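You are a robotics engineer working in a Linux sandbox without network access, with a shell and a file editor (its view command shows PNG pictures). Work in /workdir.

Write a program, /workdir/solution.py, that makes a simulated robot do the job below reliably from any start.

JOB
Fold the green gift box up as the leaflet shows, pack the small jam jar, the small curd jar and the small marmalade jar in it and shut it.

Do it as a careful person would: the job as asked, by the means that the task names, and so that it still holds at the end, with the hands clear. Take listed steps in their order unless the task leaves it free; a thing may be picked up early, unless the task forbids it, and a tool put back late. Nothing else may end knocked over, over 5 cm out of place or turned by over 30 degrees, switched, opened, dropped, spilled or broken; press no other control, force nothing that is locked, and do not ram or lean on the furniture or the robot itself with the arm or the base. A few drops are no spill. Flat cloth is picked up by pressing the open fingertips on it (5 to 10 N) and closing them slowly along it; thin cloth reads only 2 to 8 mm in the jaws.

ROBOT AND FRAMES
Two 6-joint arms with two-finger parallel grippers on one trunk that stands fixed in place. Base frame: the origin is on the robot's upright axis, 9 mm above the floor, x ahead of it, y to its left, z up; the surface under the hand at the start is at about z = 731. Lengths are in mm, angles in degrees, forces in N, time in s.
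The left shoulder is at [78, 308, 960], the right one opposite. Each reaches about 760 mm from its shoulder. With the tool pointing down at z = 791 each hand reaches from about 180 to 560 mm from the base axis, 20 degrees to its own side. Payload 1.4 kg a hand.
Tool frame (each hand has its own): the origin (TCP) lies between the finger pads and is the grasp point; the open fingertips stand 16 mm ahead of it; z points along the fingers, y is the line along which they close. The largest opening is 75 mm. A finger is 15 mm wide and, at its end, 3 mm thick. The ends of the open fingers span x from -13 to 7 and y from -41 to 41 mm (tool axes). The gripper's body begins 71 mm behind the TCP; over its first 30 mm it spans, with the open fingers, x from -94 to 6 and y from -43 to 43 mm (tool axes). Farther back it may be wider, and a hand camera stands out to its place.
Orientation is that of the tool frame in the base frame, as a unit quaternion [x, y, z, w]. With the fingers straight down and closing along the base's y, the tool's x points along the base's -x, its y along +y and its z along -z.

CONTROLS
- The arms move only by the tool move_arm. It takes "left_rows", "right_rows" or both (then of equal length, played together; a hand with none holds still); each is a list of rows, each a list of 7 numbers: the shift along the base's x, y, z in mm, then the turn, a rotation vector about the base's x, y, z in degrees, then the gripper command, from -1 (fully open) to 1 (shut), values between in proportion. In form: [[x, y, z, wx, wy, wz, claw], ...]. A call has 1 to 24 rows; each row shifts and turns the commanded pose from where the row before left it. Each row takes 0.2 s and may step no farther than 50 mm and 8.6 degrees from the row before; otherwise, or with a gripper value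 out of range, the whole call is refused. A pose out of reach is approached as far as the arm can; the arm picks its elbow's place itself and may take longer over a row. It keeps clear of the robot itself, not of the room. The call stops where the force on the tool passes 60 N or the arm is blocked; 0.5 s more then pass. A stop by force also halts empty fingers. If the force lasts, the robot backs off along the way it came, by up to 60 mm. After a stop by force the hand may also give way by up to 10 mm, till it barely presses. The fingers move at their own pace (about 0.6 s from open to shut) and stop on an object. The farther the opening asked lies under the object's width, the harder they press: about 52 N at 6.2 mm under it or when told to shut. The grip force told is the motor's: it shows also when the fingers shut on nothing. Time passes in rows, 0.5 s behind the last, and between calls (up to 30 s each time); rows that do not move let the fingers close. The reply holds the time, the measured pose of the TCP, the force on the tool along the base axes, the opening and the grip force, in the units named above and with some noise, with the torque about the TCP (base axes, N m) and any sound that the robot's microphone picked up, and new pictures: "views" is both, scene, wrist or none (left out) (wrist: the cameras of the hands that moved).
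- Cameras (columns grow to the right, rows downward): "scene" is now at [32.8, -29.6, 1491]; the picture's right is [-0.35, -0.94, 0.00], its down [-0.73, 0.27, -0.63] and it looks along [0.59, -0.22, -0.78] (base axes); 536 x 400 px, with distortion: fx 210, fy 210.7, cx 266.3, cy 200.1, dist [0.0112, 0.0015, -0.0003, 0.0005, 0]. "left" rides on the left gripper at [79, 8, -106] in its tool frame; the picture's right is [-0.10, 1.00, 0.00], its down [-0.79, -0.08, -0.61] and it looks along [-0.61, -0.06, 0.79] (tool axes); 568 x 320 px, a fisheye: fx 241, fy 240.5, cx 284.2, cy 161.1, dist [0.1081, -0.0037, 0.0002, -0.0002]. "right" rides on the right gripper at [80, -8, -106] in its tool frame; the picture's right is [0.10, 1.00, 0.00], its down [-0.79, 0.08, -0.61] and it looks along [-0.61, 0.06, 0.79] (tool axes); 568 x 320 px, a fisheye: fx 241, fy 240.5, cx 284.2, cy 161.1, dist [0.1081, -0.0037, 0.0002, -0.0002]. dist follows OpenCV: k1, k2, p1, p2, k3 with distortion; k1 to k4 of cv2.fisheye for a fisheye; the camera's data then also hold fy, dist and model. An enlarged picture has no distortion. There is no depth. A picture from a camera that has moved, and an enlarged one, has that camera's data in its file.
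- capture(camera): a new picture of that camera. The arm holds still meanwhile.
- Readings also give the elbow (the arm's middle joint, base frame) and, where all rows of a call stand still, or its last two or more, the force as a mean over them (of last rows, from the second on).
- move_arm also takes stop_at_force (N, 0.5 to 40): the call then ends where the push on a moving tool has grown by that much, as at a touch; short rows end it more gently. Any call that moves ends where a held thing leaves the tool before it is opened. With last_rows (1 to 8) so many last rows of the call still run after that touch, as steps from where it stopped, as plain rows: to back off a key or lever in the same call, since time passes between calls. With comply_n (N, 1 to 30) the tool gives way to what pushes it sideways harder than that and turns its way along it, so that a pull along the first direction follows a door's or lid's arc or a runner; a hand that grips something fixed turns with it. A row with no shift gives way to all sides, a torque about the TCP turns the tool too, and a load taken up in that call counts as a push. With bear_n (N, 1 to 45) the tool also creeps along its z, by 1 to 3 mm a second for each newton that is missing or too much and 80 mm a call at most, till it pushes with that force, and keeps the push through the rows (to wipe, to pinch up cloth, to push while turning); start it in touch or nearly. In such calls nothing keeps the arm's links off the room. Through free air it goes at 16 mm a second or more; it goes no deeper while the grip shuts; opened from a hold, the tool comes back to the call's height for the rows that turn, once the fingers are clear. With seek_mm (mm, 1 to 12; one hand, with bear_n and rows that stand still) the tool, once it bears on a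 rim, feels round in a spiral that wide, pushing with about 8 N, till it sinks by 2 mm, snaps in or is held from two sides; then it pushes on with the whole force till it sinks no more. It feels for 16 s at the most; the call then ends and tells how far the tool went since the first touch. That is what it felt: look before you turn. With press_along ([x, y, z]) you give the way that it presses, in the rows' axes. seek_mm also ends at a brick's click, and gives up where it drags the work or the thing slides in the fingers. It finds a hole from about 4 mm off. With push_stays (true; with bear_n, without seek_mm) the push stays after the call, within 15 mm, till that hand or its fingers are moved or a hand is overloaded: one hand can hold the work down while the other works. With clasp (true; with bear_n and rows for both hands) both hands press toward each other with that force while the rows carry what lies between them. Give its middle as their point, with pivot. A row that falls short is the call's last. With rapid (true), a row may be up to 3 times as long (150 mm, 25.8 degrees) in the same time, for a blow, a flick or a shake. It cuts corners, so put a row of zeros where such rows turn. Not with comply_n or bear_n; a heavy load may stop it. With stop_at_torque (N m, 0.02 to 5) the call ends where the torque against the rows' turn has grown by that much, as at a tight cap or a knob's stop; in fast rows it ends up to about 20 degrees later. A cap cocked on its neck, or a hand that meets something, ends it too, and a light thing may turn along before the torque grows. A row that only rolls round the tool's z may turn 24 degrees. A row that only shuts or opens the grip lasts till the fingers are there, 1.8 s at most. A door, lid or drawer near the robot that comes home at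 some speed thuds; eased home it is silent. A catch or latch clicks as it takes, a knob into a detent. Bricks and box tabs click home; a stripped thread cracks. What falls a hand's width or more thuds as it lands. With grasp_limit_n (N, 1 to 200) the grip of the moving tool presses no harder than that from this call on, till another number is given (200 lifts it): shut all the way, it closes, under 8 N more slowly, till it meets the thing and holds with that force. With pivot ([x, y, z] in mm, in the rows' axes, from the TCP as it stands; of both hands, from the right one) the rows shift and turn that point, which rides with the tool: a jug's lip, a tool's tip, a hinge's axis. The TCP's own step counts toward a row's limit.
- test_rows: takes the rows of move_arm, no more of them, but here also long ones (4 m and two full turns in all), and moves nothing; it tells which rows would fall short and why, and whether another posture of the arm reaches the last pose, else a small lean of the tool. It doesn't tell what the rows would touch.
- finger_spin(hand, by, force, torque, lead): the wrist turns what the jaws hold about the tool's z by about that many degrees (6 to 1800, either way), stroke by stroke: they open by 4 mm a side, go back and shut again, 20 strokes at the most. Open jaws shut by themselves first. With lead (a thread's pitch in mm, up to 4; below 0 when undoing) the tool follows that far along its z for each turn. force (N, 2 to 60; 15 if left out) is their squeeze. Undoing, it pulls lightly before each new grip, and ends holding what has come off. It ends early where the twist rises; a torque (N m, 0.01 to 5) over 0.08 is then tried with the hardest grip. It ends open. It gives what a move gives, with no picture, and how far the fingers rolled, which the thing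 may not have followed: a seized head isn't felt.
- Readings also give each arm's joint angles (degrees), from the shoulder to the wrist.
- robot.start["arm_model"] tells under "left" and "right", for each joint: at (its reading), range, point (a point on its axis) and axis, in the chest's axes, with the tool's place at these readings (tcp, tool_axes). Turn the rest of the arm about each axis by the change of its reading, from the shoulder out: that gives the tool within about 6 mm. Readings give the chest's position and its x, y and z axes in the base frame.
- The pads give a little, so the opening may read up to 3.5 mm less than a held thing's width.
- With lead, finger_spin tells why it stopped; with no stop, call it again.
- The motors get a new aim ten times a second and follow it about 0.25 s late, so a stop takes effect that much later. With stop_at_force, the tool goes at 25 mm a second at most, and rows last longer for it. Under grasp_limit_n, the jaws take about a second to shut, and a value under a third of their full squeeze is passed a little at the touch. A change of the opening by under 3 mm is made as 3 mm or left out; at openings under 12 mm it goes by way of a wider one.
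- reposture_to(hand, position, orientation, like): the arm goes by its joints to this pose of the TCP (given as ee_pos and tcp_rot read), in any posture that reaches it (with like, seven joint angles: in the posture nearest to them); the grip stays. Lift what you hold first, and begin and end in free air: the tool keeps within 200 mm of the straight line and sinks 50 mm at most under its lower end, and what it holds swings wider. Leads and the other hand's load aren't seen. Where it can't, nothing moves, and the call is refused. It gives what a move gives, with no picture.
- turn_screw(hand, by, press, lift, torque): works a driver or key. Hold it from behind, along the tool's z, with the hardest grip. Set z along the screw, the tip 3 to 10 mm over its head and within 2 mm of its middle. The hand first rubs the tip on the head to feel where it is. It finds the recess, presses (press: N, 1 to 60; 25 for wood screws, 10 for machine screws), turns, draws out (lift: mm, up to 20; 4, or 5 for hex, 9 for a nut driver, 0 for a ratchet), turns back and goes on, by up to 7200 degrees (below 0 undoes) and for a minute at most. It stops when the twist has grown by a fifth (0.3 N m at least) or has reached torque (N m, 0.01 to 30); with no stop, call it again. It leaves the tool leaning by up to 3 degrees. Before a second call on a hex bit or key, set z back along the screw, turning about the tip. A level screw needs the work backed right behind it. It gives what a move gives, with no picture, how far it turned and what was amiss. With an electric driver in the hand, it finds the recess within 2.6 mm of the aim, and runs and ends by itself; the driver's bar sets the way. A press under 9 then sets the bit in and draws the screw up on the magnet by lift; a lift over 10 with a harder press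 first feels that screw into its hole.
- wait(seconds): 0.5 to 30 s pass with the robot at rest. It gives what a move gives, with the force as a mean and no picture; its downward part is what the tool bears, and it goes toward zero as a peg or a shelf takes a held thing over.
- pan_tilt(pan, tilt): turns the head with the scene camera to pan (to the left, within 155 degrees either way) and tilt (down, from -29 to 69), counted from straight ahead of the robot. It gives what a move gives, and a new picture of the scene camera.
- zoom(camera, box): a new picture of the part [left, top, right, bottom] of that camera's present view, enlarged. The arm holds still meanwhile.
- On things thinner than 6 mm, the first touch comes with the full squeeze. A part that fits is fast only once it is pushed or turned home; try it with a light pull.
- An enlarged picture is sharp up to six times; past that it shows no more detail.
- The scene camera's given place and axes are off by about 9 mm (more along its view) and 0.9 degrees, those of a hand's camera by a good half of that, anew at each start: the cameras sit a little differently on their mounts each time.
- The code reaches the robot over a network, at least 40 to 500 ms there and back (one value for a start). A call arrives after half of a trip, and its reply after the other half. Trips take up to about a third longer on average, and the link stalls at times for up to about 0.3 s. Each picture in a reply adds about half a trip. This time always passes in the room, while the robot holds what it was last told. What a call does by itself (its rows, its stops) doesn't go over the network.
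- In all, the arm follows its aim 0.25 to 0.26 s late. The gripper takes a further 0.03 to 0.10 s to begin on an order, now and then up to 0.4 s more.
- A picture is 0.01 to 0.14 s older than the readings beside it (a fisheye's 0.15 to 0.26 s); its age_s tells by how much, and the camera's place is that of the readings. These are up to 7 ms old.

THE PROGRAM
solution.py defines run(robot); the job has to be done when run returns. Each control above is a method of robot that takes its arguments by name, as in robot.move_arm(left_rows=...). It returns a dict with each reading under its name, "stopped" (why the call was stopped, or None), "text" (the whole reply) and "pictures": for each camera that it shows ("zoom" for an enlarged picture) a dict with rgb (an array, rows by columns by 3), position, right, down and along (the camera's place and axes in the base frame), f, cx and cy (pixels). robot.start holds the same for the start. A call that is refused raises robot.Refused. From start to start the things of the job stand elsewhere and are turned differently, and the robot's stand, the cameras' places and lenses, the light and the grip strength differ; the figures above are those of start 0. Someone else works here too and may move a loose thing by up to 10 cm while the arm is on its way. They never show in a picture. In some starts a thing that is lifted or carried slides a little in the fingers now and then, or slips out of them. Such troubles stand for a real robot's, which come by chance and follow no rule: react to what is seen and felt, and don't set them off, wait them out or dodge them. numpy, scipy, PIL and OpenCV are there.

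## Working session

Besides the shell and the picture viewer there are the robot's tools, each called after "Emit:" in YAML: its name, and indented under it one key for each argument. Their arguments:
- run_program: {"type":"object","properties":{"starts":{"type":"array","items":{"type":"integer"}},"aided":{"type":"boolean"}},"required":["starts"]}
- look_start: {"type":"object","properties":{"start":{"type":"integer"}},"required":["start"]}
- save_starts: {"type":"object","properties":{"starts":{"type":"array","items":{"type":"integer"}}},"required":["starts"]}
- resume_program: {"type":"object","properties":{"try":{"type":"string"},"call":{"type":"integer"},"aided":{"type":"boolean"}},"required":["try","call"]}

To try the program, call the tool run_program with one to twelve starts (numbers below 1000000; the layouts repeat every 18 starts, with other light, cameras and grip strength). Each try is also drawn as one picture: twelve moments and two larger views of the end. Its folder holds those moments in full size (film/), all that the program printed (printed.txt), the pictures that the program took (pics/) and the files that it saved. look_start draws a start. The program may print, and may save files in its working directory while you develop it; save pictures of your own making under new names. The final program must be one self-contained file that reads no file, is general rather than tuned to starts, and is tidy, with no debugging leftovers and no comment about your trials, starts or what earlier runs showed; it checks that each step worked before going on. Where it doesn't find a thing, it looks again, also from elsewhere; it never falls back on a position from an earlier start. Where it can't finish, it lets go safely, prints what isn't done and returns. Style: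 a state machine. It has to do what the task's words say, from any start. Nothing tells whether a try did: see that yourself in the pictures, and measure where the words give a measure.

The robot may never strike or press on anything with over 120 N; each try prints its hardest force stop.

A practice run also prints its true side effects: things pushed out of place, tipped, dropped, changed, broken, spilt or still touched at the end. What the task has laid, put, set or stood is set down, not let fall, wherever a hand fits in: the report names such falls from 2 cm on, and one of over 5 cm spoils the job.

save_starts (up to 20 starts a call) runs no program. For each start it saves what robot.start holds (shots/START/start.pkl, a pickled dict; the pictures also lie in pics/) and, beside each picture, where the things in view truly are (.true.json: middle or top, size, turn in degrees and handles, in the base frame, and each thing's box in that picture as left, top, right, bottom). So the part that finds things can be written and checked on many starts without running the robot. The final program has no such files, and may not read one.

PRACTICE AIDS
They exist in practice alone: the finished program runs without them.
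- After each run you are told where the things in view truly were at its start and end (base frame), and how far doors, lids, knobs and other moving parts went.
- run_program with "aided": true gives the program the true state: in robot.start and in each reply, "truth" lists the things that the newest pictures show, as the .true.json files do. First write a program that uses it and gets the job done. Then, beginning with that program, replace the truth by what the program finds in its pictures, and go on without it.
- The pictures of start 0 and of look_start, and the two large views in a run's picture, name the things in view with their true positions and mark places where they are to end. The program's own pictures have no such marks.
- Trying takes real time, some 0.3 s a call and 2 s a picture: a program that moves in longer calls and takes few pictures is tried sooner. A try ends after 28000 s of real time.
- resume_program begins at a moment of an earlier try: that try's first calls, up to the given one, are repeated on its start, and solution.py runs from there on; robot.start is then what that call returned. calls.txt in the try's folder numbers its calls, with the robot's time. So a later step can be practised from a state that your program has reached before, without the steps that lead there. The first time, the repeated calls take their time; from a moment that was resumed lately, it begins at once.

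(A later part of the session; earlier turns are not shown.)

```bash
cd /workdir && wc -l src/*.py && cat src/a_geom.py src/e_rig.py
```

```text
  188 src/a_geom.py
  101 src/b_cam.py
  132 src/c_arm.py
  146 src/d_see.py
  176 src/d_table.py
  284 src/e_rig.py
   87 src/f_hands.py
  183 src/g_plan.py
  356 src/h_walls.py
  153 src/i_jars.py
  132 src/j_lid.py
   94 src/k_main.py
 2032 total
import contextlib
import itertools
import math
import re
import time
from collections import Counter
from enum import Enum
from typing import NamedTuple

import cv2
import numpy as np
from scipy.spatial.transform import Rotation

X, Y, Z = np.eye(3)
HANDS = ("left", "right")
OTHER = {"left": "right", "right": "left"}


class Trouble(Exception):
    """A step didn't go as planned."""


def require(condition, complaint):
    if not condition:
        raise Trouble(complaint)


# ---------------------------------------------------------------- frames

def vec(*values):
    return np.array(values, float)


def unit(v):
    return np.asarray(v, float) / np.linalg.norm(v)


def sin(deg):
    return math.sin(math.radians(deg))


def cos(deg):
    return math.cos(math.radians(deg))


def wrap(deg):
    return (deg + 180.0) % 360.0 - 180.0


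def turn(rotation_vector):
    """Rotation matrix of a rotation vector in degrees."""
    return cv2.Rodrigues(np.radians(np.asarray(rotation_vector, float)))[0]


def turn_of(matrix):
    """Rotation vector, in degrees, of a rotation matrix."""
    return np.degrees(Rotation.from_matrix(matrix).as_rotvec())


def frame(place=(0, 0, 0), axes=None):
    T = np.eye(4)
    T[:3, 3] = place
    if axes is not None:
        T[:3, :3] = axes
    return T


def about(point, rotation_vector):
    """The motion that turns space about an axis through the point."""
    R = turn(rotation_vector)
    return frame(point - R @ point, R)


def inverse(T):
    return frame(-T[:3, :3].T @ T[:3, 3], T[:3, :3].T)


def carry(T, points):
    return np.asarray(points, float) @ T[:3, :3].T + T[:3, 3]


def heading(T):
    return math.degrees(math.atan2(T[1, 0], T[0, 0]))


def shifted(pose, *shift):
    return frame(shift) @ pose


def up(pose, height):
    return shifted(pose, 0, 0, height)


def backed(pose, distance):
    """The pose drawn back along its own z."""
    return pose @ frame(-distance * Z)


def nudged(pose, change):
    """The pose shifted by change[:3] and turned about its own origin by change[3:]."""
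    return frame(pose[:3, 3] + change[:3], turn(change[3:6]) @ pose[:3, :3])


def difference(pose, other):
    """The change that nudges other to pose."""
    return np.r_[pose[:3, 3] - other[:3, 3], turn_of(pose[:3, :3] @ other[:3, :3].T)]


def between(a, b, share):
    return nudged(a, share * difference(b, a))


# ---------------------------------------------------------------- the box
# Box frame: origin on the table under the middle of the bottom, x along the
# front wall to its right end, y toward the lid, z up. Outlines are those of
# the flat blank.

BOARD = 3.0
HALF_X, HALF_Y, WALL = 93.3, 51.5, 63.0
EAR_X, TOP_X, INNER_X, END_X = 90.1, 156.3, 163.1, 224.5
LID_Y, FLAP_Y, END_Y, WING_X = 114.4, 214.3, 270.3, 82.0


def both_halves(half):
    return half + [(-x, y) for x, y in reversed(half)]


def blank_panels():
    """name: (parent, point on the hinge, hinge axis, outline)

    The front wall and the bottom both turn about their common crease, which stays on the table.
    """
    ear = [(EAR_X, 55), (133.5, 55), (137.3, 59), (137.3, 96), (112.7, 110.3), (EAR_X, 111.8)]
    wing = [(WING_X, 117.5), (91, 118.5), (102.3, 123), (109, 127.5), (119, 137), (127.6, 147),
            (136, 159), (136, 187.6), (WING_X, 206.6)]
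    inner = [(INNER_X, 48), (END_X, 45.2), (END_X, -45.2), (INNER_X, -48)]
    panels = {
        "bottom": ("table", (0, -HALF_Y), X, both_halves([(HALF_X, -HALF_Y), (HALF_X, HALF_Y)])),
        "front": ("table", (0, -HALF_Y), -X, both_halves(
            [(4.2, -104), (9.4, -108.3), (11.3, -LID_Y), (90.3, -LID_Y), (90.3, -HALF_Y)])),
        "back": ("bottom", (0, HALF_Y), X, both_halves([(90.3, HALF_Y), (90.3, LID_Y)])),
        "lid": ("back", (0, LID_Y), X, both_halves([(82.5, LID_Y), (82.5, FLAP_Y)])),
        "flap": ("lid", (0, FLAP_Y), X, both_halves(
            [(77.2, FLAP_Y), (77.2, 249), (75.6, 257), (70.7, 264), (64, 268.5), (55, END_Y)])),
    }
    for side, s in (("left", -1), ("right", 1)):
        def add(name, parent, hinge, outline):
            panels[f"{side} {name}"] = (parent, (s * hinge, 0), -s * Y,
                                        [(s * x, y) for x, y in outline])
        add("front ear", "front", EAR_X, [(x, -y) for x, y in ear])
        add("back ear", "back", EAR_X, ear)
        add("wing", "lid", WING_X, wing)
        add("outer", "bottom", HALF_X, [(HALF_X, 52.2), (TOP_X, 52.2), (TOP_X, -52.2), (HALF_X, -52.2)])
        add("top", f"{side} outer", TOP_X, [(TOP_X, 48.2), (INNER_X, 48), (INNER_X, -48), (TOP_X, -48.2)])
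        add("inner", f"{side} top", INNER_X, inner)
    return panels


PANELS = blank_panels()


def panel_frames(folds):
    """For each panel, the motion from the flat blank to its folded place."""
    frames = {}
    for name, (parent, point, axis, _) in PANELS.items():
        fold = about(vec(*point, BOARD / 2), axis * folds.get(name, 0.0))
        frames[name] = fold if parent == "table" else frames[parent] @ fold
    return frames


def along_outline(corners, spacing):
    """Points along a closed outline, and the outline's direction at each."""
    corners = np.asarray(corners, float)
    points, directions = [], []
    for a, b in zip(corners, np.roll(corners, -1, 0)):
        count = max(1, round(np.linalg.norm(b - a) / spacing))
        points += [a + (b - a) * (i + 0.5) / count for i in range(count)]
        directions += [unit(b - a)] * count
    return np.array(points), np.array(directions)


def at_height(points, z):
    return np.column_stack([points, np.full(len(points), z)])


def box_outlines(folds):
    """The corners of each panel in the box frame."""
    return [carry(T, at_height(PANELS[name][3], BOARD / 2)) for name, T in panel_frames(folds).items()]


# ---------------------------------------------------------------- where things truly are

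class Estimate:
    """Kalman filter over the box's place, each arm's errors and the head camera's error."""

    BOX = slice(0, 4)  # x, y, table height, heading
    PART = {"left": slice(4, 22), "right": slice(22, 40), "scene": slice(40, 46)}
    # joint offsets, sag of three joints, fingertip shift, shoulder shift, shoulder turn
    ARM_SPREAD = [1, 1, 1, 3, 3, 3] + [0.7] * 3 + [1.2] * 3 + [7] * 3 + [0.6] * 3
    SLACK = vec(0.8, 0.8, 0.5, 0.15, 0.15, 0.15)  # the part of a camera's error that isn't modelled

    def __init__(self):
        self.values = np.r_[0, 0, TABLE_GUESS, np.zeros(43)]
        self.covariance = np.diag(vec(0, 0, 12, 0, *self.ARM_SPREAD * 2, 6, 6, 8, 0.6, 0.6, 0.6) ** 2)

    def box(self, values=None):
        x, y, z, angle = (self.values if values is None else values)[self.BOX]
        return frame((x, y, z), turn(angle * Z))

    def box_may_have_moved(self, shift, angle):
        self.covariance[self.BOX, self.BOX] += np.diag(vec(shift, shift, 0, angle) ** 2)

    def true_pose(self, part, read, values=None):
        """The true pose of a hand, or of the head camera, that is read as given."""
        e = (self.values if values is None else values)[self.PART[part]]
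        if part == "scene":
            return nudged(read, e)
        q = joints_for(part, read)
        if q is None:
            return read
        links = link_frames(part, q)
        hand = (links[5][:3, 3] + links[6][:3, 3]) / 2
        across = links[0][:3, 0]
        levers = [(hand - links[joint][:3, 3]) @ across / 400 for joint in (1, 2, 3)]
        q = q + e[:6] + vec(0, *(e[6:9] * levers), 0, 0)
        return frame(e[12:15]) @ about(SHOULDER[part], e[15:18]) @ link_frames(part, q)[-1] @ frame(e[9:12])

    def reading_for(self, hand, pose):
        """The reading at which the hand truly has the pose."""
        read = pose
        for _ in range(3):
            read = nudged(read, difference(pose, self.true_pose(hand, read)))
        return read

    def updated(self, view_of, fit):
        """The estimate after a picture, that picture's camera in the box frame, and its fit.

        view_of(values) gives that camera, fit(camera, its covariance) fits it to the picture.
        """
        camera = view_of(self.values)
        jacobian = np.column_stack([difference(view_of(self.values + 0.01 * step), camera) / 0.01
                                    for step in np.eye(len(self.values))])
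        prior = jacobian @ self.covariance @ jacobian.T + np.diag(self.SLACK ** 2)
        found = fit(camera, prior)
        gain = self.covariance @ jacobian.T @ np.linalg.inv(prior)
        covariance = self.covariance - gain @ (prior - found.covariance[:6, :6]) @ gain.T
        after = Estimate()
        after.values, after.covariance = self.values + gain @ found.change[:6], (covariance + covariance.T) / 2
        return after, nudged(camera, found.change), found


# ---------------------------------------------------------------- the robot

PICTURE_AGE = 0.4  # seconds after which a hand's camera shows where the hand has come to rest


class Goal(NamedTuple):
    """A pose of the fingertips in the box frame, an opening, and what to exert there (N, N m)."""
    pose: np.ndarray
    opening: float = None
    push: np.ndarray = np.zeros(3)
    twist: np.ndarray = np.zeros(3)


def as_goal(goal):
    return goal if isinstance(goal, Goal) else Goal(goal)


class Rig:
    """The robot, moved and watched in the frame of the box."""

    def __init__(self, robot):
        self.robot = robot
        self.reply = robot.start
        self.estimate = Estimate()
        self.folds = dict.fromkeys(PANELS, 0.0)
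        self.aim = {hand: self.reading(hand) for hand in HANDS}
        self.opening = {hand: self.width(hand) for hand in HANDS}
        self.goal = dict.fromkeys(HANDS)
        self.wanted = {hand: joints_for(hand, self.aim[hand]) for hand in HANDS}
        self.lead = {hand: np.zeros(6) for hand in HANDS}
        self.trim = {hand: np.zeros(6) for hand in HANDS}
        pictures = robot.start["pictures"]
        self.gains = {camera: white_balance(Picture(data)) for camera, data in pictures.items()}
        pictures = {camera: Picture(data, self.gains[camera]) for camera, data in pictures.items()}
        self.card = card_greenness(pictures.values())
        self.overview = pictures["scene"]
        self.nominal_mount = {hand: inverse(self.reading(hand)) @ pictures[hand].pose for hand in HANDS}
        self.mount = {hand: calibrate_mount(pictures[hand], self.nominal_mount[hand], self.width(hand))[0]
                      for hand in HANDS}

    def call(self, control, **arguments):
        try:
            reply = getattr(self.robot, control)(**arguments)
        except self.robot.Refused as refusal:
            raise Trouble(f"{control} was refused: {refusal}") from refusal
        if "left_ee_pos" in reply:
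            self.reply = reply
        return reply

    # -- what the arms feel

    def reading(self, hand):
        axes = Rotation.from_quat(self.reply[f"{hand}_tcp_rot"]).as_matrix()
        return frame(self.reply[f"{hand}_ee_pos"], axes) @ TIP

    def width(self, hand):
        return self.reply[f"{hand}_grip_width"]

    @property
    def box(self):
        return self.estimate.box()

    def pose(self, hand):
        """The hand's true pose in the box frame."""
        return inverse(self.box) @ nudged(self.estimate.true_pose(hand, self.reading(hand)), self.trim[hand])

    def lag(self, hand):
        """From the fingertips to their goal."""
        return self.goal[hand].pose[:3, 3] - self.pose(hand)[:3, 3]

    # -- moving

    def joints(self, hand, pose):
        """The joint readings at which the hand truly has the pose."""
        q = joints_for(hand, self.estimate.reading_for(hand, nudged(self.box @ pose, -self.trim[hand])))
        if q is None or np.any(q < LOWEST) or np.any(q > HIGHEST):
            raise Trouble(f"the {hand} hand can't reach its place")
        return q

    def aim_for(self, hand, goal):
        """What to command so that the soft joints, led by their friction, meet the goal."""
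        q = self.joints(hand, goal.pose)
        step, self.wanted[hand] = q - self.wanted[hand], q
        self.lead[hand] += np.minimum(abs(step), 1) * (np.sign(step) * FRICTION - self.lead[hand])
        levers, axes = tip_levers(hand, q) @ self.box[:3, :3]
        return link_frames(hand, q + self.lead[hand] + (levers @ goal.push + axes @ goal.twist) / STIFFNESS)[-1]

    def move(self, paths, speed=150.0, rest=0, **options):
        """Moves hands together, each through its list of goals or poses; with None it waits a turn.

        rest is a number of still rows at the end; options go to move_arm.
        """
        tracks = {hand: [(self.aim[hand], self.opening[hand])] for hand in paths}
        for goals in itertools.zip_longest(*paths.values()):
            legs, count = {}, 1
            for hand, goal in zip(paths, goals):
                aim, opening = before = tracks[hand][-1]
                if goal is not None:
                    goal = self.goal[hand] = as_goal(goal)
                    aim, opening = self.aim_for(hand, goal), opening if goal.opening is None else goal.opening
                legs[hand] = (*before, aim, opening)
                change = difference(aim, before[0])
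                count = max(count, math.ceil(np.linalg.norm(change[:3]) / (0.2 * speed)),
                            math.ceil(np.linalg.norm(change[3:]) / min(7.0, speed / 10)))
            for hand, (a, was, b, now) in legs.items():
                tracks[hand] += [(between(a, b, t), was + (now - was) * t) for t in np.arange(1, count + 1) / count]
        steps = [dict(zip(paths, step)) for step in zip(*[track[1:] + track[-1:] * rest for track in tracks.values()])]
        while steps:
            del steps[:self.play(steps[:24], options)]

    def play(self, steps, options):
        """Sends steps, each an aim and an opening for some hands, and returns how many of them were made."""
        rows = {f"{hand}_rows": [] for hand in steps[0]}
        for step in steps:
            for hand, (aim, self.opening[hand]) in step.items():
                before = self.aim[hand] @ inverse(TIP)
                change = difference(aim @ inverse(TIP), before)
                change /= max(1, np.linalg.norm(change[:3]) / 49, np.linalg.norm(change[3:]) / 8.5)
                claw = np.clip(1 - 2 * self.opening[hand] / FULL_OPENING, -1, 1)
                rows[f"{hand}_rows"].append(np.round([*change, claw], 4).tolist())
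                self.aim[hand] = nudged(before, change) @ TIP
        reply = self.call("move_arm", **rows, **options)
        if not reply["stopped"] and "out of reach" not in reply["text"]:
            return len(steps)
        self.aim.update({hand: self.reading(hand) for hand in steps[0]})
        lost_touch = re.search(r"row (\d+).*left the tool", reply["stopped"] or "")
        require(lost_touch, f"a move was stopped: {reply['stopped'] or 'out of reach'}")
        return max(1, int(lost_touch[1]) - 1)

    def go(self, hand, *goals, **options):
        self.move({hand: goals}, **options)

    def travel(self, goals, **options):
        """Takes hands through free air to their goals, turning each joint evenly and without sinking."""
        paths = {}
        for hand, goal in goals.items():
            ends = self.box @ self.pose(hand), self.box @ as_goal(goal).pose
            first, last = (joints_for(hand, end) for end in ends)
            if first is None or last is None:
                raise Trouble(f"the {hand} hand can't reach its place")
            lowest = min(end[2, 3] for end in ends)
            poses = [link_frames(hand, q)[-1] for q in np.linspace(first, last, 5)[1:-1]]
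            paths[hand] = [Goal(inverse(self.box) @ up(pose, max(0, lowest - pose[2, 3]))) for pose in poses] + [goal]
        self.move(paths, speed=200, **options)

    def settle(self, *hands, tolerance=1.2):
        """Brings hands that are in free air closer to their goals."""
        for _ in range(4):
            off = [hand for hand in hands if np.linalg.norm(self.lag(hand)) > tolerance]
            if not off:
                return
            for hand in off:
                self.wanted[hand] = self.joints(hand, self.goal[hand].pose)
                self.lead[hand] += np.clip(self.wanted[hand] - joints_for(hand, self.reading(hand)), -1.5, 1.5)
            self.move({hand: [self.goal[hand]] for hand in off})

    # -- looking

    def picture(self, camera, control="capture", **arguments):
        if control != "pan_tilt":
            arguments["camera"] = camera
        if camera in HANDS:
            time.sleep(PICTURE_AGE)
        pictures = self.call(control, **arguments)["pictures"]
        return Picture(pictures["zoom" if control == "zoom" else camera], self.gains[camera], self.card)

    def close_up(self, points):
        """The head camera's enlarged picture of points in the base frame."""
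        whole = self.overview
        pixels = whole.project(carry(inverse(self.head_camera(whole)), points))
        corners = np.clip([pixels.min(0) - 8, pixels.max(0) + 8], 0, (whole.width, whole.height))
        return self.picture("scene", "zoom", box=corners.astype(int).ravel().tolist())

    def head_camera(self, picture):
        return self.estimate.true_pose("scene", picture.pose)

    def hand_camera(self, hand):
        return self.box @ self.pose(hand) @ self.mount[hand]

    def expect_box(self, shift, angle, place=None):
        """The box now stands at place, or where it stood, give or take shift and angle."""
        if place is not None:
            self.estimate.values[[0, 1, 3]] = *place[:2, 3], heading(place)
        self.estimate.box_may_have_moved(shift, angle)

    def look(self, camera, *free, doubt=5.0, otherwise=()):
        """Looks at the box and corrects its place, the camera's pose and the free folds.

        otherwise lists other folds that the box may have instead of the believed ones.
        """
        if camera == "scene":
            picture = self.close_up(carry(self.box, np.concatenate(box_outlines(self.folds))))
            read, mount = picture.pose, np.eye(4)
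        else:
            picture = self.picture(camera)
            read, mount = picture.pose @ inverse(self.nominal_mount[camera]), self.mount[camera]
        doubts = {name: 2.0 for name, angle in self.folds.items() if angle} | dict.fromkeys(free, doubt)

        def view_of(values):
            return inverse(self.estimate.box(values)) @ self.estimate.true_pose(camera, read, values) @ mount

        def trial(folds):
            def fit(pose, prior):
                whole = np.diag(np.r_[np.zeros(6), list(doubts.values())] ** 2)
                whole[:6, :6] = prior
                return fit_box(picture, pose, folds, list(doubts), whole)
            return (*self.estimate.updated(view_of, fit), folds)

        trials = [trial(self.folds | other) for other in ({}, *otherwise)]
        if max(found.share for _, _, found, _ in trials) < 0.7:
            self.expect_box(10, 5)
            trials.append(trial(dict(self.folds)))
        estimate, pose, found, folds = max(trials, key=lambda result: result[2].share)
        if found.share < 0.5:
            raise Trouble("the box doesn't look as it should")
        self.estimate, self.folds = estimate, folds
        for name, change in zip(doubts, found.change[6:]):
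            self.folds[name] += change
        if camera in HANDS:
            self.trim[camera] = difference(self.box @ pose @ inverse(mount), estimate.true_pose(camera, read))
        return found
```

```bash
cd /workdir && cat src/f_hands.py src/j_lid.py src/k_main.py
```

```text
# ---------------------------------------------------------------- what the steps share
# Poses are written for the right hand and mirrored for the left.

def sided(hand, goal):
    if hand == "right":
        return goal
    if isinstance(goal, Goal):
        return Goal(sided(hand, goal.pose), goal.opening, goal.push * (-1, 1, 1), goal.twist * (1, -1, -1))
    return np.diag([-1.0, 1, 1, 1]) @ goal @ np.diag([1.0, -1, 1, 1])


def outward(hand, tip):
    """The heading from the hand's shoulder to a point of the base frame, and the distance."""
    x, y = tip[:2] - SHOULDER[hand][:2]
    return math.degrees(math.atan2(y, x)), math.hypot(x, y)


def leaning(hand, tip, lean, roll=0):
    """A pose in the base frame that leans toward the shoulder or, below 0, away from the trunk."""
    toe, _ = outward(hand, tip)
    return hand_pose(tip, toe + roll, -lean * vec(cos(toe), sin(toe)) if lean > 0 else (-lean, 0))


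def comfort(hand, pose):
    return min(joint_margin(hand, pose), trunk_gap(pose) - 15)


def waypoint(rig, hand, tip):
    """A comfortable pose with the fingertips at a point of the box frame."""
    tip = carry(rig.box, tip)
    poses = [leaning(hand, tip, lean) for lean in sorted(range(-25, 66, 5), key=lambda lean: abs(lean - 8))]
    return inverse(rig.box) @ max(poses, key=lambda pose: min(comfort(hand, pose), 18))


def aside(rig, hand):
    """Where a hand waits, out of the head camera's view of the table."""
    side = 1 if hand == "left" else -1
    return inverse(rig.box) @ hand_pose((250, 440 * side, rig.box[2, 3] + 240), -45 * side)


def beside(hand):
    """Where a hand waits over its end of the box."""
    return sided(hand, hand_pose((190, -15, 140), 90, (22, -18)))


def press(rig, hand, pose, force):
    """Holds the box down with shut fingers."""
    rig.go(hand, Goal(up(pose, 80), 0), up(pose, 14))
    rig.look(hand)
    rig.go(hand, Goal(pose, push=-2 * Z), speed=30)
    require(abs(rig.lag(hand)[2]) < 8, f"the {hand} hand didn't land on the box")
    rig.go(hand, Goal(pose, push=-force * Z), speed=100)
    rig.expect_box(4, 1)


def lift_off(rig, hand, height):
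    pose = rig.pose(hand)
    rig.go(hand, pose, up(pose, 20), speed=60)
    rig.go(hand, up(pose, height))
    rig.expect_box(3, 1)


def let_go(rig, hand):
    pose = rig.pose(hand)
    rig.go(hand, pose, Goal(pose, 30), rest=1)
    rig.go(hand, backed(pose, 45), up(backed(pose, 45), 50))


def require_card(rig, hand):
    require(0.3 < rig.width(hand) < 9, f"the {hand} hand has missed the card")


def require_fold(rig, name, low, high):
    require(low < rig.folds[name] < high, f"the {name} panel stands at {rig.folds[name]:.0f} degrees")


def find_box_again(rig, *free):
    """Takes the hands aside and finds the box from the head."""
    rig.travel({hand: aside(rig, hand) for hand in HANDS})
    picture = rig.picture("scene")
    flat = max(map(abs, rig.folds.values())) < 40
    place = find_box(picture, rig.head_camera(picture), rig.folds, rig.box, *((500, 180) if flat else (170, 45)))
    require(place is not None, "the box isn't in view")
    rig.expect_box(10, 4, place)
    rig.look("scene", *free, doubt=20)


# ---------------------------------------------------------------- leaflet step 6: wings and flap

def lid_frames(lid, **folds):
    return panel_frames({"back": 89, "lid": lid, **{name.replace("_", " "): angle for name, angle in folds.items()}})


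def fold_wings(job):
    """Both wings are pinched; each is folded in turn while the other steadies the lid."""
    rig = job.rig

    def grip(hand, angle, skew=0, back=0):
        T = lid_frames(rig.folds["lid"], right_wing=angle)["right wing"] @ about(vec(WING_X + 38, 0, 1.5), -skew * Y)
        return sided(hand, backed(T @ pointing((WING_X + 24, LID_Y + 58, 1.5), vec(cos(25), sin(25), 0), X), back))

    def reach(hand, back=0):
        angle = rig.folds[f"{hand} wing"]
        return grip(hand, angle, max(0, 35 - angle), back)

    rig.travel({hand: beside(hand) for hand in HANDS})
    rig.move({hand: [Goal(reach(hand, 65), 56)] for hand in HANDS})
    for hand in HANDS:
        rig.look(hand, "lid", doubt=4)
    rig.move({hand: [reach(hand), Goal(grip(hand, 35), 0)] for hand in HANDS}, speed=100, rest=3)
    turns = {"left": (60, 85, 112, 112, 85, 58, 55, 55, 58), "right": (35, 35, 35, 35, 60, 85, 112, 112, 85)}
    for hand in HANDS:
        require_card(rig, hand)
    rig.move({hand: [Goal(grip(hand, angle), push=-2 * Z) for angle in turns[hand]] for hand in HANDS}, speed=100)
    rig.move({hand: [grip(hand, 57), Goal(grip(hand, 55), 36), None, grip(hand, 55, back=75)] for hand in HANDS},
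             speed=100)
    rig.folds.update({f"{hand} wing": 55 for hand in HANDS})
    rig.expect_box(6, 2)
    for hand in HANDS:
        rig.look(hand, "lid", f"{hand} wing")
        require_fold(rig, f"{hand} wing", 35, 95)


def fold_flap(job):
    """The flap is folded far over, and the lid pulled upright by it."""
    rig, hand, other = job.rig, "right", "left"

    def grip(lid, angle, skew=0, back=0):
        T = lid_frames(lid, flap=angle)["flap"] @ about(vec(0, END_Y - 12, 1.5), skew * X)
        return backed(T @ pointing((40, END_Y - 24, 1.5), vec(sin(42), cos(42), 0), X), back)

    rig.travel({side: beside(side) for side in HANDS})
    press(rig, other, sided(other, hand_pose((87, -14, 66), 25, (18, -12))), 18)
    lid, flap = rig.folds["lid"], rig.folds["flap"]
    skew = 30 - lid - flap
    rig.go(hand, Goal(grip(lid, flap, skew + 25, 110), 50), grip(lid, flap, skew, 60))
    rig.look(hand, "lid", "flap", doubt=4)
    lid, flap = rig.folds["lid"], rig.folds["flap"]
    rig.go(hand, grip(lid, flap, skew), Goal(grip(lid - 10, flap + skew + 10), 0), speed=100, rest=3)
    require_card(rig, hand)
    rig.go(hand, grip(-52, 100), grip(-60, 128), speed=100, rest=1)
    rig.go(hand, *[grip(*step) for step in ((-52, 100), (-35, 68), (-10, 64), (16, 58), (2, 62))],
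           Goal(grip(2, 62), 36), None, grip(2, 62, 0, 40), up(grip(2, 62, -15, 40), 35), speed=100)
    rig.folds.update(lid=-8, flap=65)
    lift_off(rig, other, 60)
    rig.move({side: [beside(side)] for side in HANDS})
    rig.look(hand, "lid", "flap", doubt=6)
    require_fold(rig, "flap", 45, 100)


# ---------------------------------------------------------------- leaflet step 7: the lid

def lid_corner(hand, lid, lean, x, gap, span, closing=0.0, inward=0.0, rise=33):
    """One finger behind the lid, the other on the outside of its wing."""
    T, tip = lid_frames(lid)["lid"], vec(x, LID_Y + 66, -3 - gap)
    pose = T @ about(tip, lean * Y) @ pointing(tip + span / 2 * Z, vec(cos(rise), sin(rise), 0), Y)
    return sided(hand, Goal(pose, span, closing * (T[:3, 2] - Z) - inward * X))


def astride_flap(lid, flap, reach, closing=0.0, folding=0.0, span=None):
    """One finger on the lid, the other on the flap or, with a span, level in front of it."""
    frames = lid_frames(lid, flap=flap)
    rear = carry(frames["lid"], (40, LID_Y + 60, -2))
    fore = rear - span * vec(0, cos(6), sin(6)) if span else carry(frames["flap"], (40, FLAP_Y + reach, -1))
    across = unit(fore - rear)
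    wrist = vec(0.45, 0, 1) - across * across[2]
    return Goal(pointing((rear + fore) / 2, wrist, X), float(np.linalg.norm(fore - rear)),
                closing * frames["lid"][:3, 2] + folding * frames["flap"][:3, 2])


def enter_wings(rig):
    """Both hands fold the wings in and lower the lid till they are inside the box."""
    rig.travel({hand: beside(hand) for hand in HANDS})
    rig.move({hand: [Goal(up(lid_corner(hand, rig.folds["lid"], -2, 165, 8, 48).pose, 15), 46)] for hand in HANDS})
    for hand in HANDS:
        rig.look(hand, "lid", f"{hand} wing", doubt=4)
    lid = rig.folds["lid"]
    steps = ((lid, 0, 125, 12, 46), (lid, 5, 68, 7, 46, 0, 2), (max(lid, 20), 10, 66, 0, 42, 1.2, 2),
             (42, 18, 62, 0, 40, 1.7, 1.5), (55, 35, 60, 0, 50, 1.7, 0, 32), (70, 50, 58, 0, 62, 1.2, 0, 25))
    rig.move({hand: [lid_corner(hand, *step) for step in steps] for hand in HANDS}, speed=80, rest=1)
    rig.folds.update({f"{hand} wing": 88 for hand in HANDS}, lid=60)
    rig.expect_box(8, 2, rig.box @ frame(-8 * Y))
    for hand in HANDS:
        rig.look(hand, "lid", doubt=6)
    require_fold(rig, "lid", 42, 80)


def leave_lid(rig, hand):
    pose = rig.pose(hand)
    rig.go(hand, up(pose, 10), shifted(pose, 80 if hand == "right" else -80, 15, 45), beside(hand))
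    rig.expect_box(4, 2)
    rig.look(hand, "lid", "flap")


def shut_lid(job):
    """The lid would spring open again, so the hands take turns at holding it till the flap is tucked in."""
    rig, hand, other = job.rig, "right", "left"
    enter_wings(rig)
    leave_lid(rig, hand)
    above = astride_flap(rig.folds["lid"], rig.folds["flap"], 30)
    rig.go(hand, above._replace(pose=backed(above.pose, 45)))
    rig.look(hand, "lid", "flap", doubt=3)
    rig.go(hand, astride_flap(rig.folds["lid"], rig.folds["flap"], 30), astride_flap(54, 78, 32, 2, 1), speed=80)
    rig.folds.update(lid=52, flap=76)
    leave_lid(rig, other)
    press(rig, other, sided(other, hand_pose((90, -10, 66), 70, (20, -8))), 16)
    for step in ((50, 100, 36, 2, 3), (50, 124, 38, 3, 5), (64, 118, 38, 4, 5), (76, 100, 0, 4, 0, 55),
                 (90, 90, 0, 4, 0, 55), (91, 90, 0, 14, 0, 55)):
        rig.go(hand, astride_flap(*step), speed=60, rest=2)
    rig.go(hand, Goal(rig.pose(hand), 65))
    for side in (hand, other):
        lift_off(rig, side, 80)
    rig.move({side: [beside(side)] for side in HANDS})
    rig.folds.update(lid=90, flap=90)
    for side in HANDS:
        rig.look(side, "lid", otherwise=[{"lid": lid, "flap": 70} for lid in (30, 55)])
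    require_fold(rig, "lid", 82, 100)


# ---------------------------------------------------------------- the state machine

def survey(job):
    """Finds the blank and the table, and chooses where to fold."""
    rig = job.rig
    rig.overview = rig.picture("scene", "pan_tilt", pan=job.choice((0, 25, -25)), tilt=58)
    rig.expect_box(0, 0, frame(450 * X))
    find_box_again(rig)
    for hand in HANDS:
        with contextlib.suppress(Trouble):
            rig.look(hand)
    picture = rig.picture("scene")
    job.table = Table(picture, rig.head_camera(picture), rig.box)
    job.plan = make_plan(job.table, rig.box)


def step_back(job):
    find_box_again(job.rig, "lid")
    require_fold(job.rig, "lid", 80, 100)


class State(Enum):
    SURVEY = "find the blank"
    CLEAR = "stand the jars aside"
    PLACE = "slide the blank within reach"
    EDGES = "lift the blank's edges off the table"
    FRONT = "raise the front wall"
    BACK = "raise the back wall"
    TURN = "turn the box to the front"
    EARS = "fold the ears in"
    SIDES = "raise the side walls"
    LEFT_ROLL = "roll the left side wall in"
    RIGHT_ROLL = "roll the right side wall in"
    PACK = "pack the jars"
    WINGS = "fold the lid's wings"
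    FLAP = "fold the tuck flap"
    LID = "shut the lid"
    CHECK = "see that the lid stays shut"


ORDER = list(State)
ACTIONS = dict(zip(ORDER, (survey, clear_jars, place_blank, lift_edges, raise_front, raise_back, turn_box, fold_ears,
                           raise_sides, roll_left_side, roll_right_side, pack_jars, fold_wings, fold_flap, shut_lid,
                           step_back)))
TRIES = 4


class Job:
    """Runs the states in their order. A state that fails lets go, finds the box again and starts over."""

    def __init__(self, rig):
        self.rig = rig
        self.table = self.plan = None
        self.filled = []
        self.failures = Counter()
        self.state = None

    def choice(self, ways):
        """Another of the ways for each new try at a state."""
        return ways[self.failures[self.state] % len(ways)]

    def release(self):
        """Takes the load off both hands, opens them and draws them clear."""
        rig = self.rig
        for hand in HANDS:
            pose, opening = rig.pose(hand), min(FULL_OPENING, rig.width(hand) + 14)
            for goal in (pose, Goal(pose, opening), backed(pose, 50), up(backed(pose, 50), 70)):
                with contextlib.suppress(Trouble):
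                    rig.go(hand, goal, speed=100, grasp_limit_n=200)

    def step(self, state):
        """Does the state's work and returns the next state, or None at the end."""
        self.state = state
        try:
            if self.failures[state] and state is not State.SURVEY:
                find_box_again(self.rig)
            ACTIONS[state](self)
        except Trouble as trouble:
            print(f"Trying to {state.value}: {trouble}.")
            self.failures[state] += 1
            self.release()
            if self.failures[state] < TRIES:
                return state
            print("Not done:", "; ".join(left.value for left in ORDER[ORDER.index(state):]))
            return None
        return None if state is ORDER[-1] else ORDER[ORDER.index(state) + 1]


def run(robot):
    job, state = Job(Rig(robot)), State.SURVEY
    while state:
        state = job.step(state)
```

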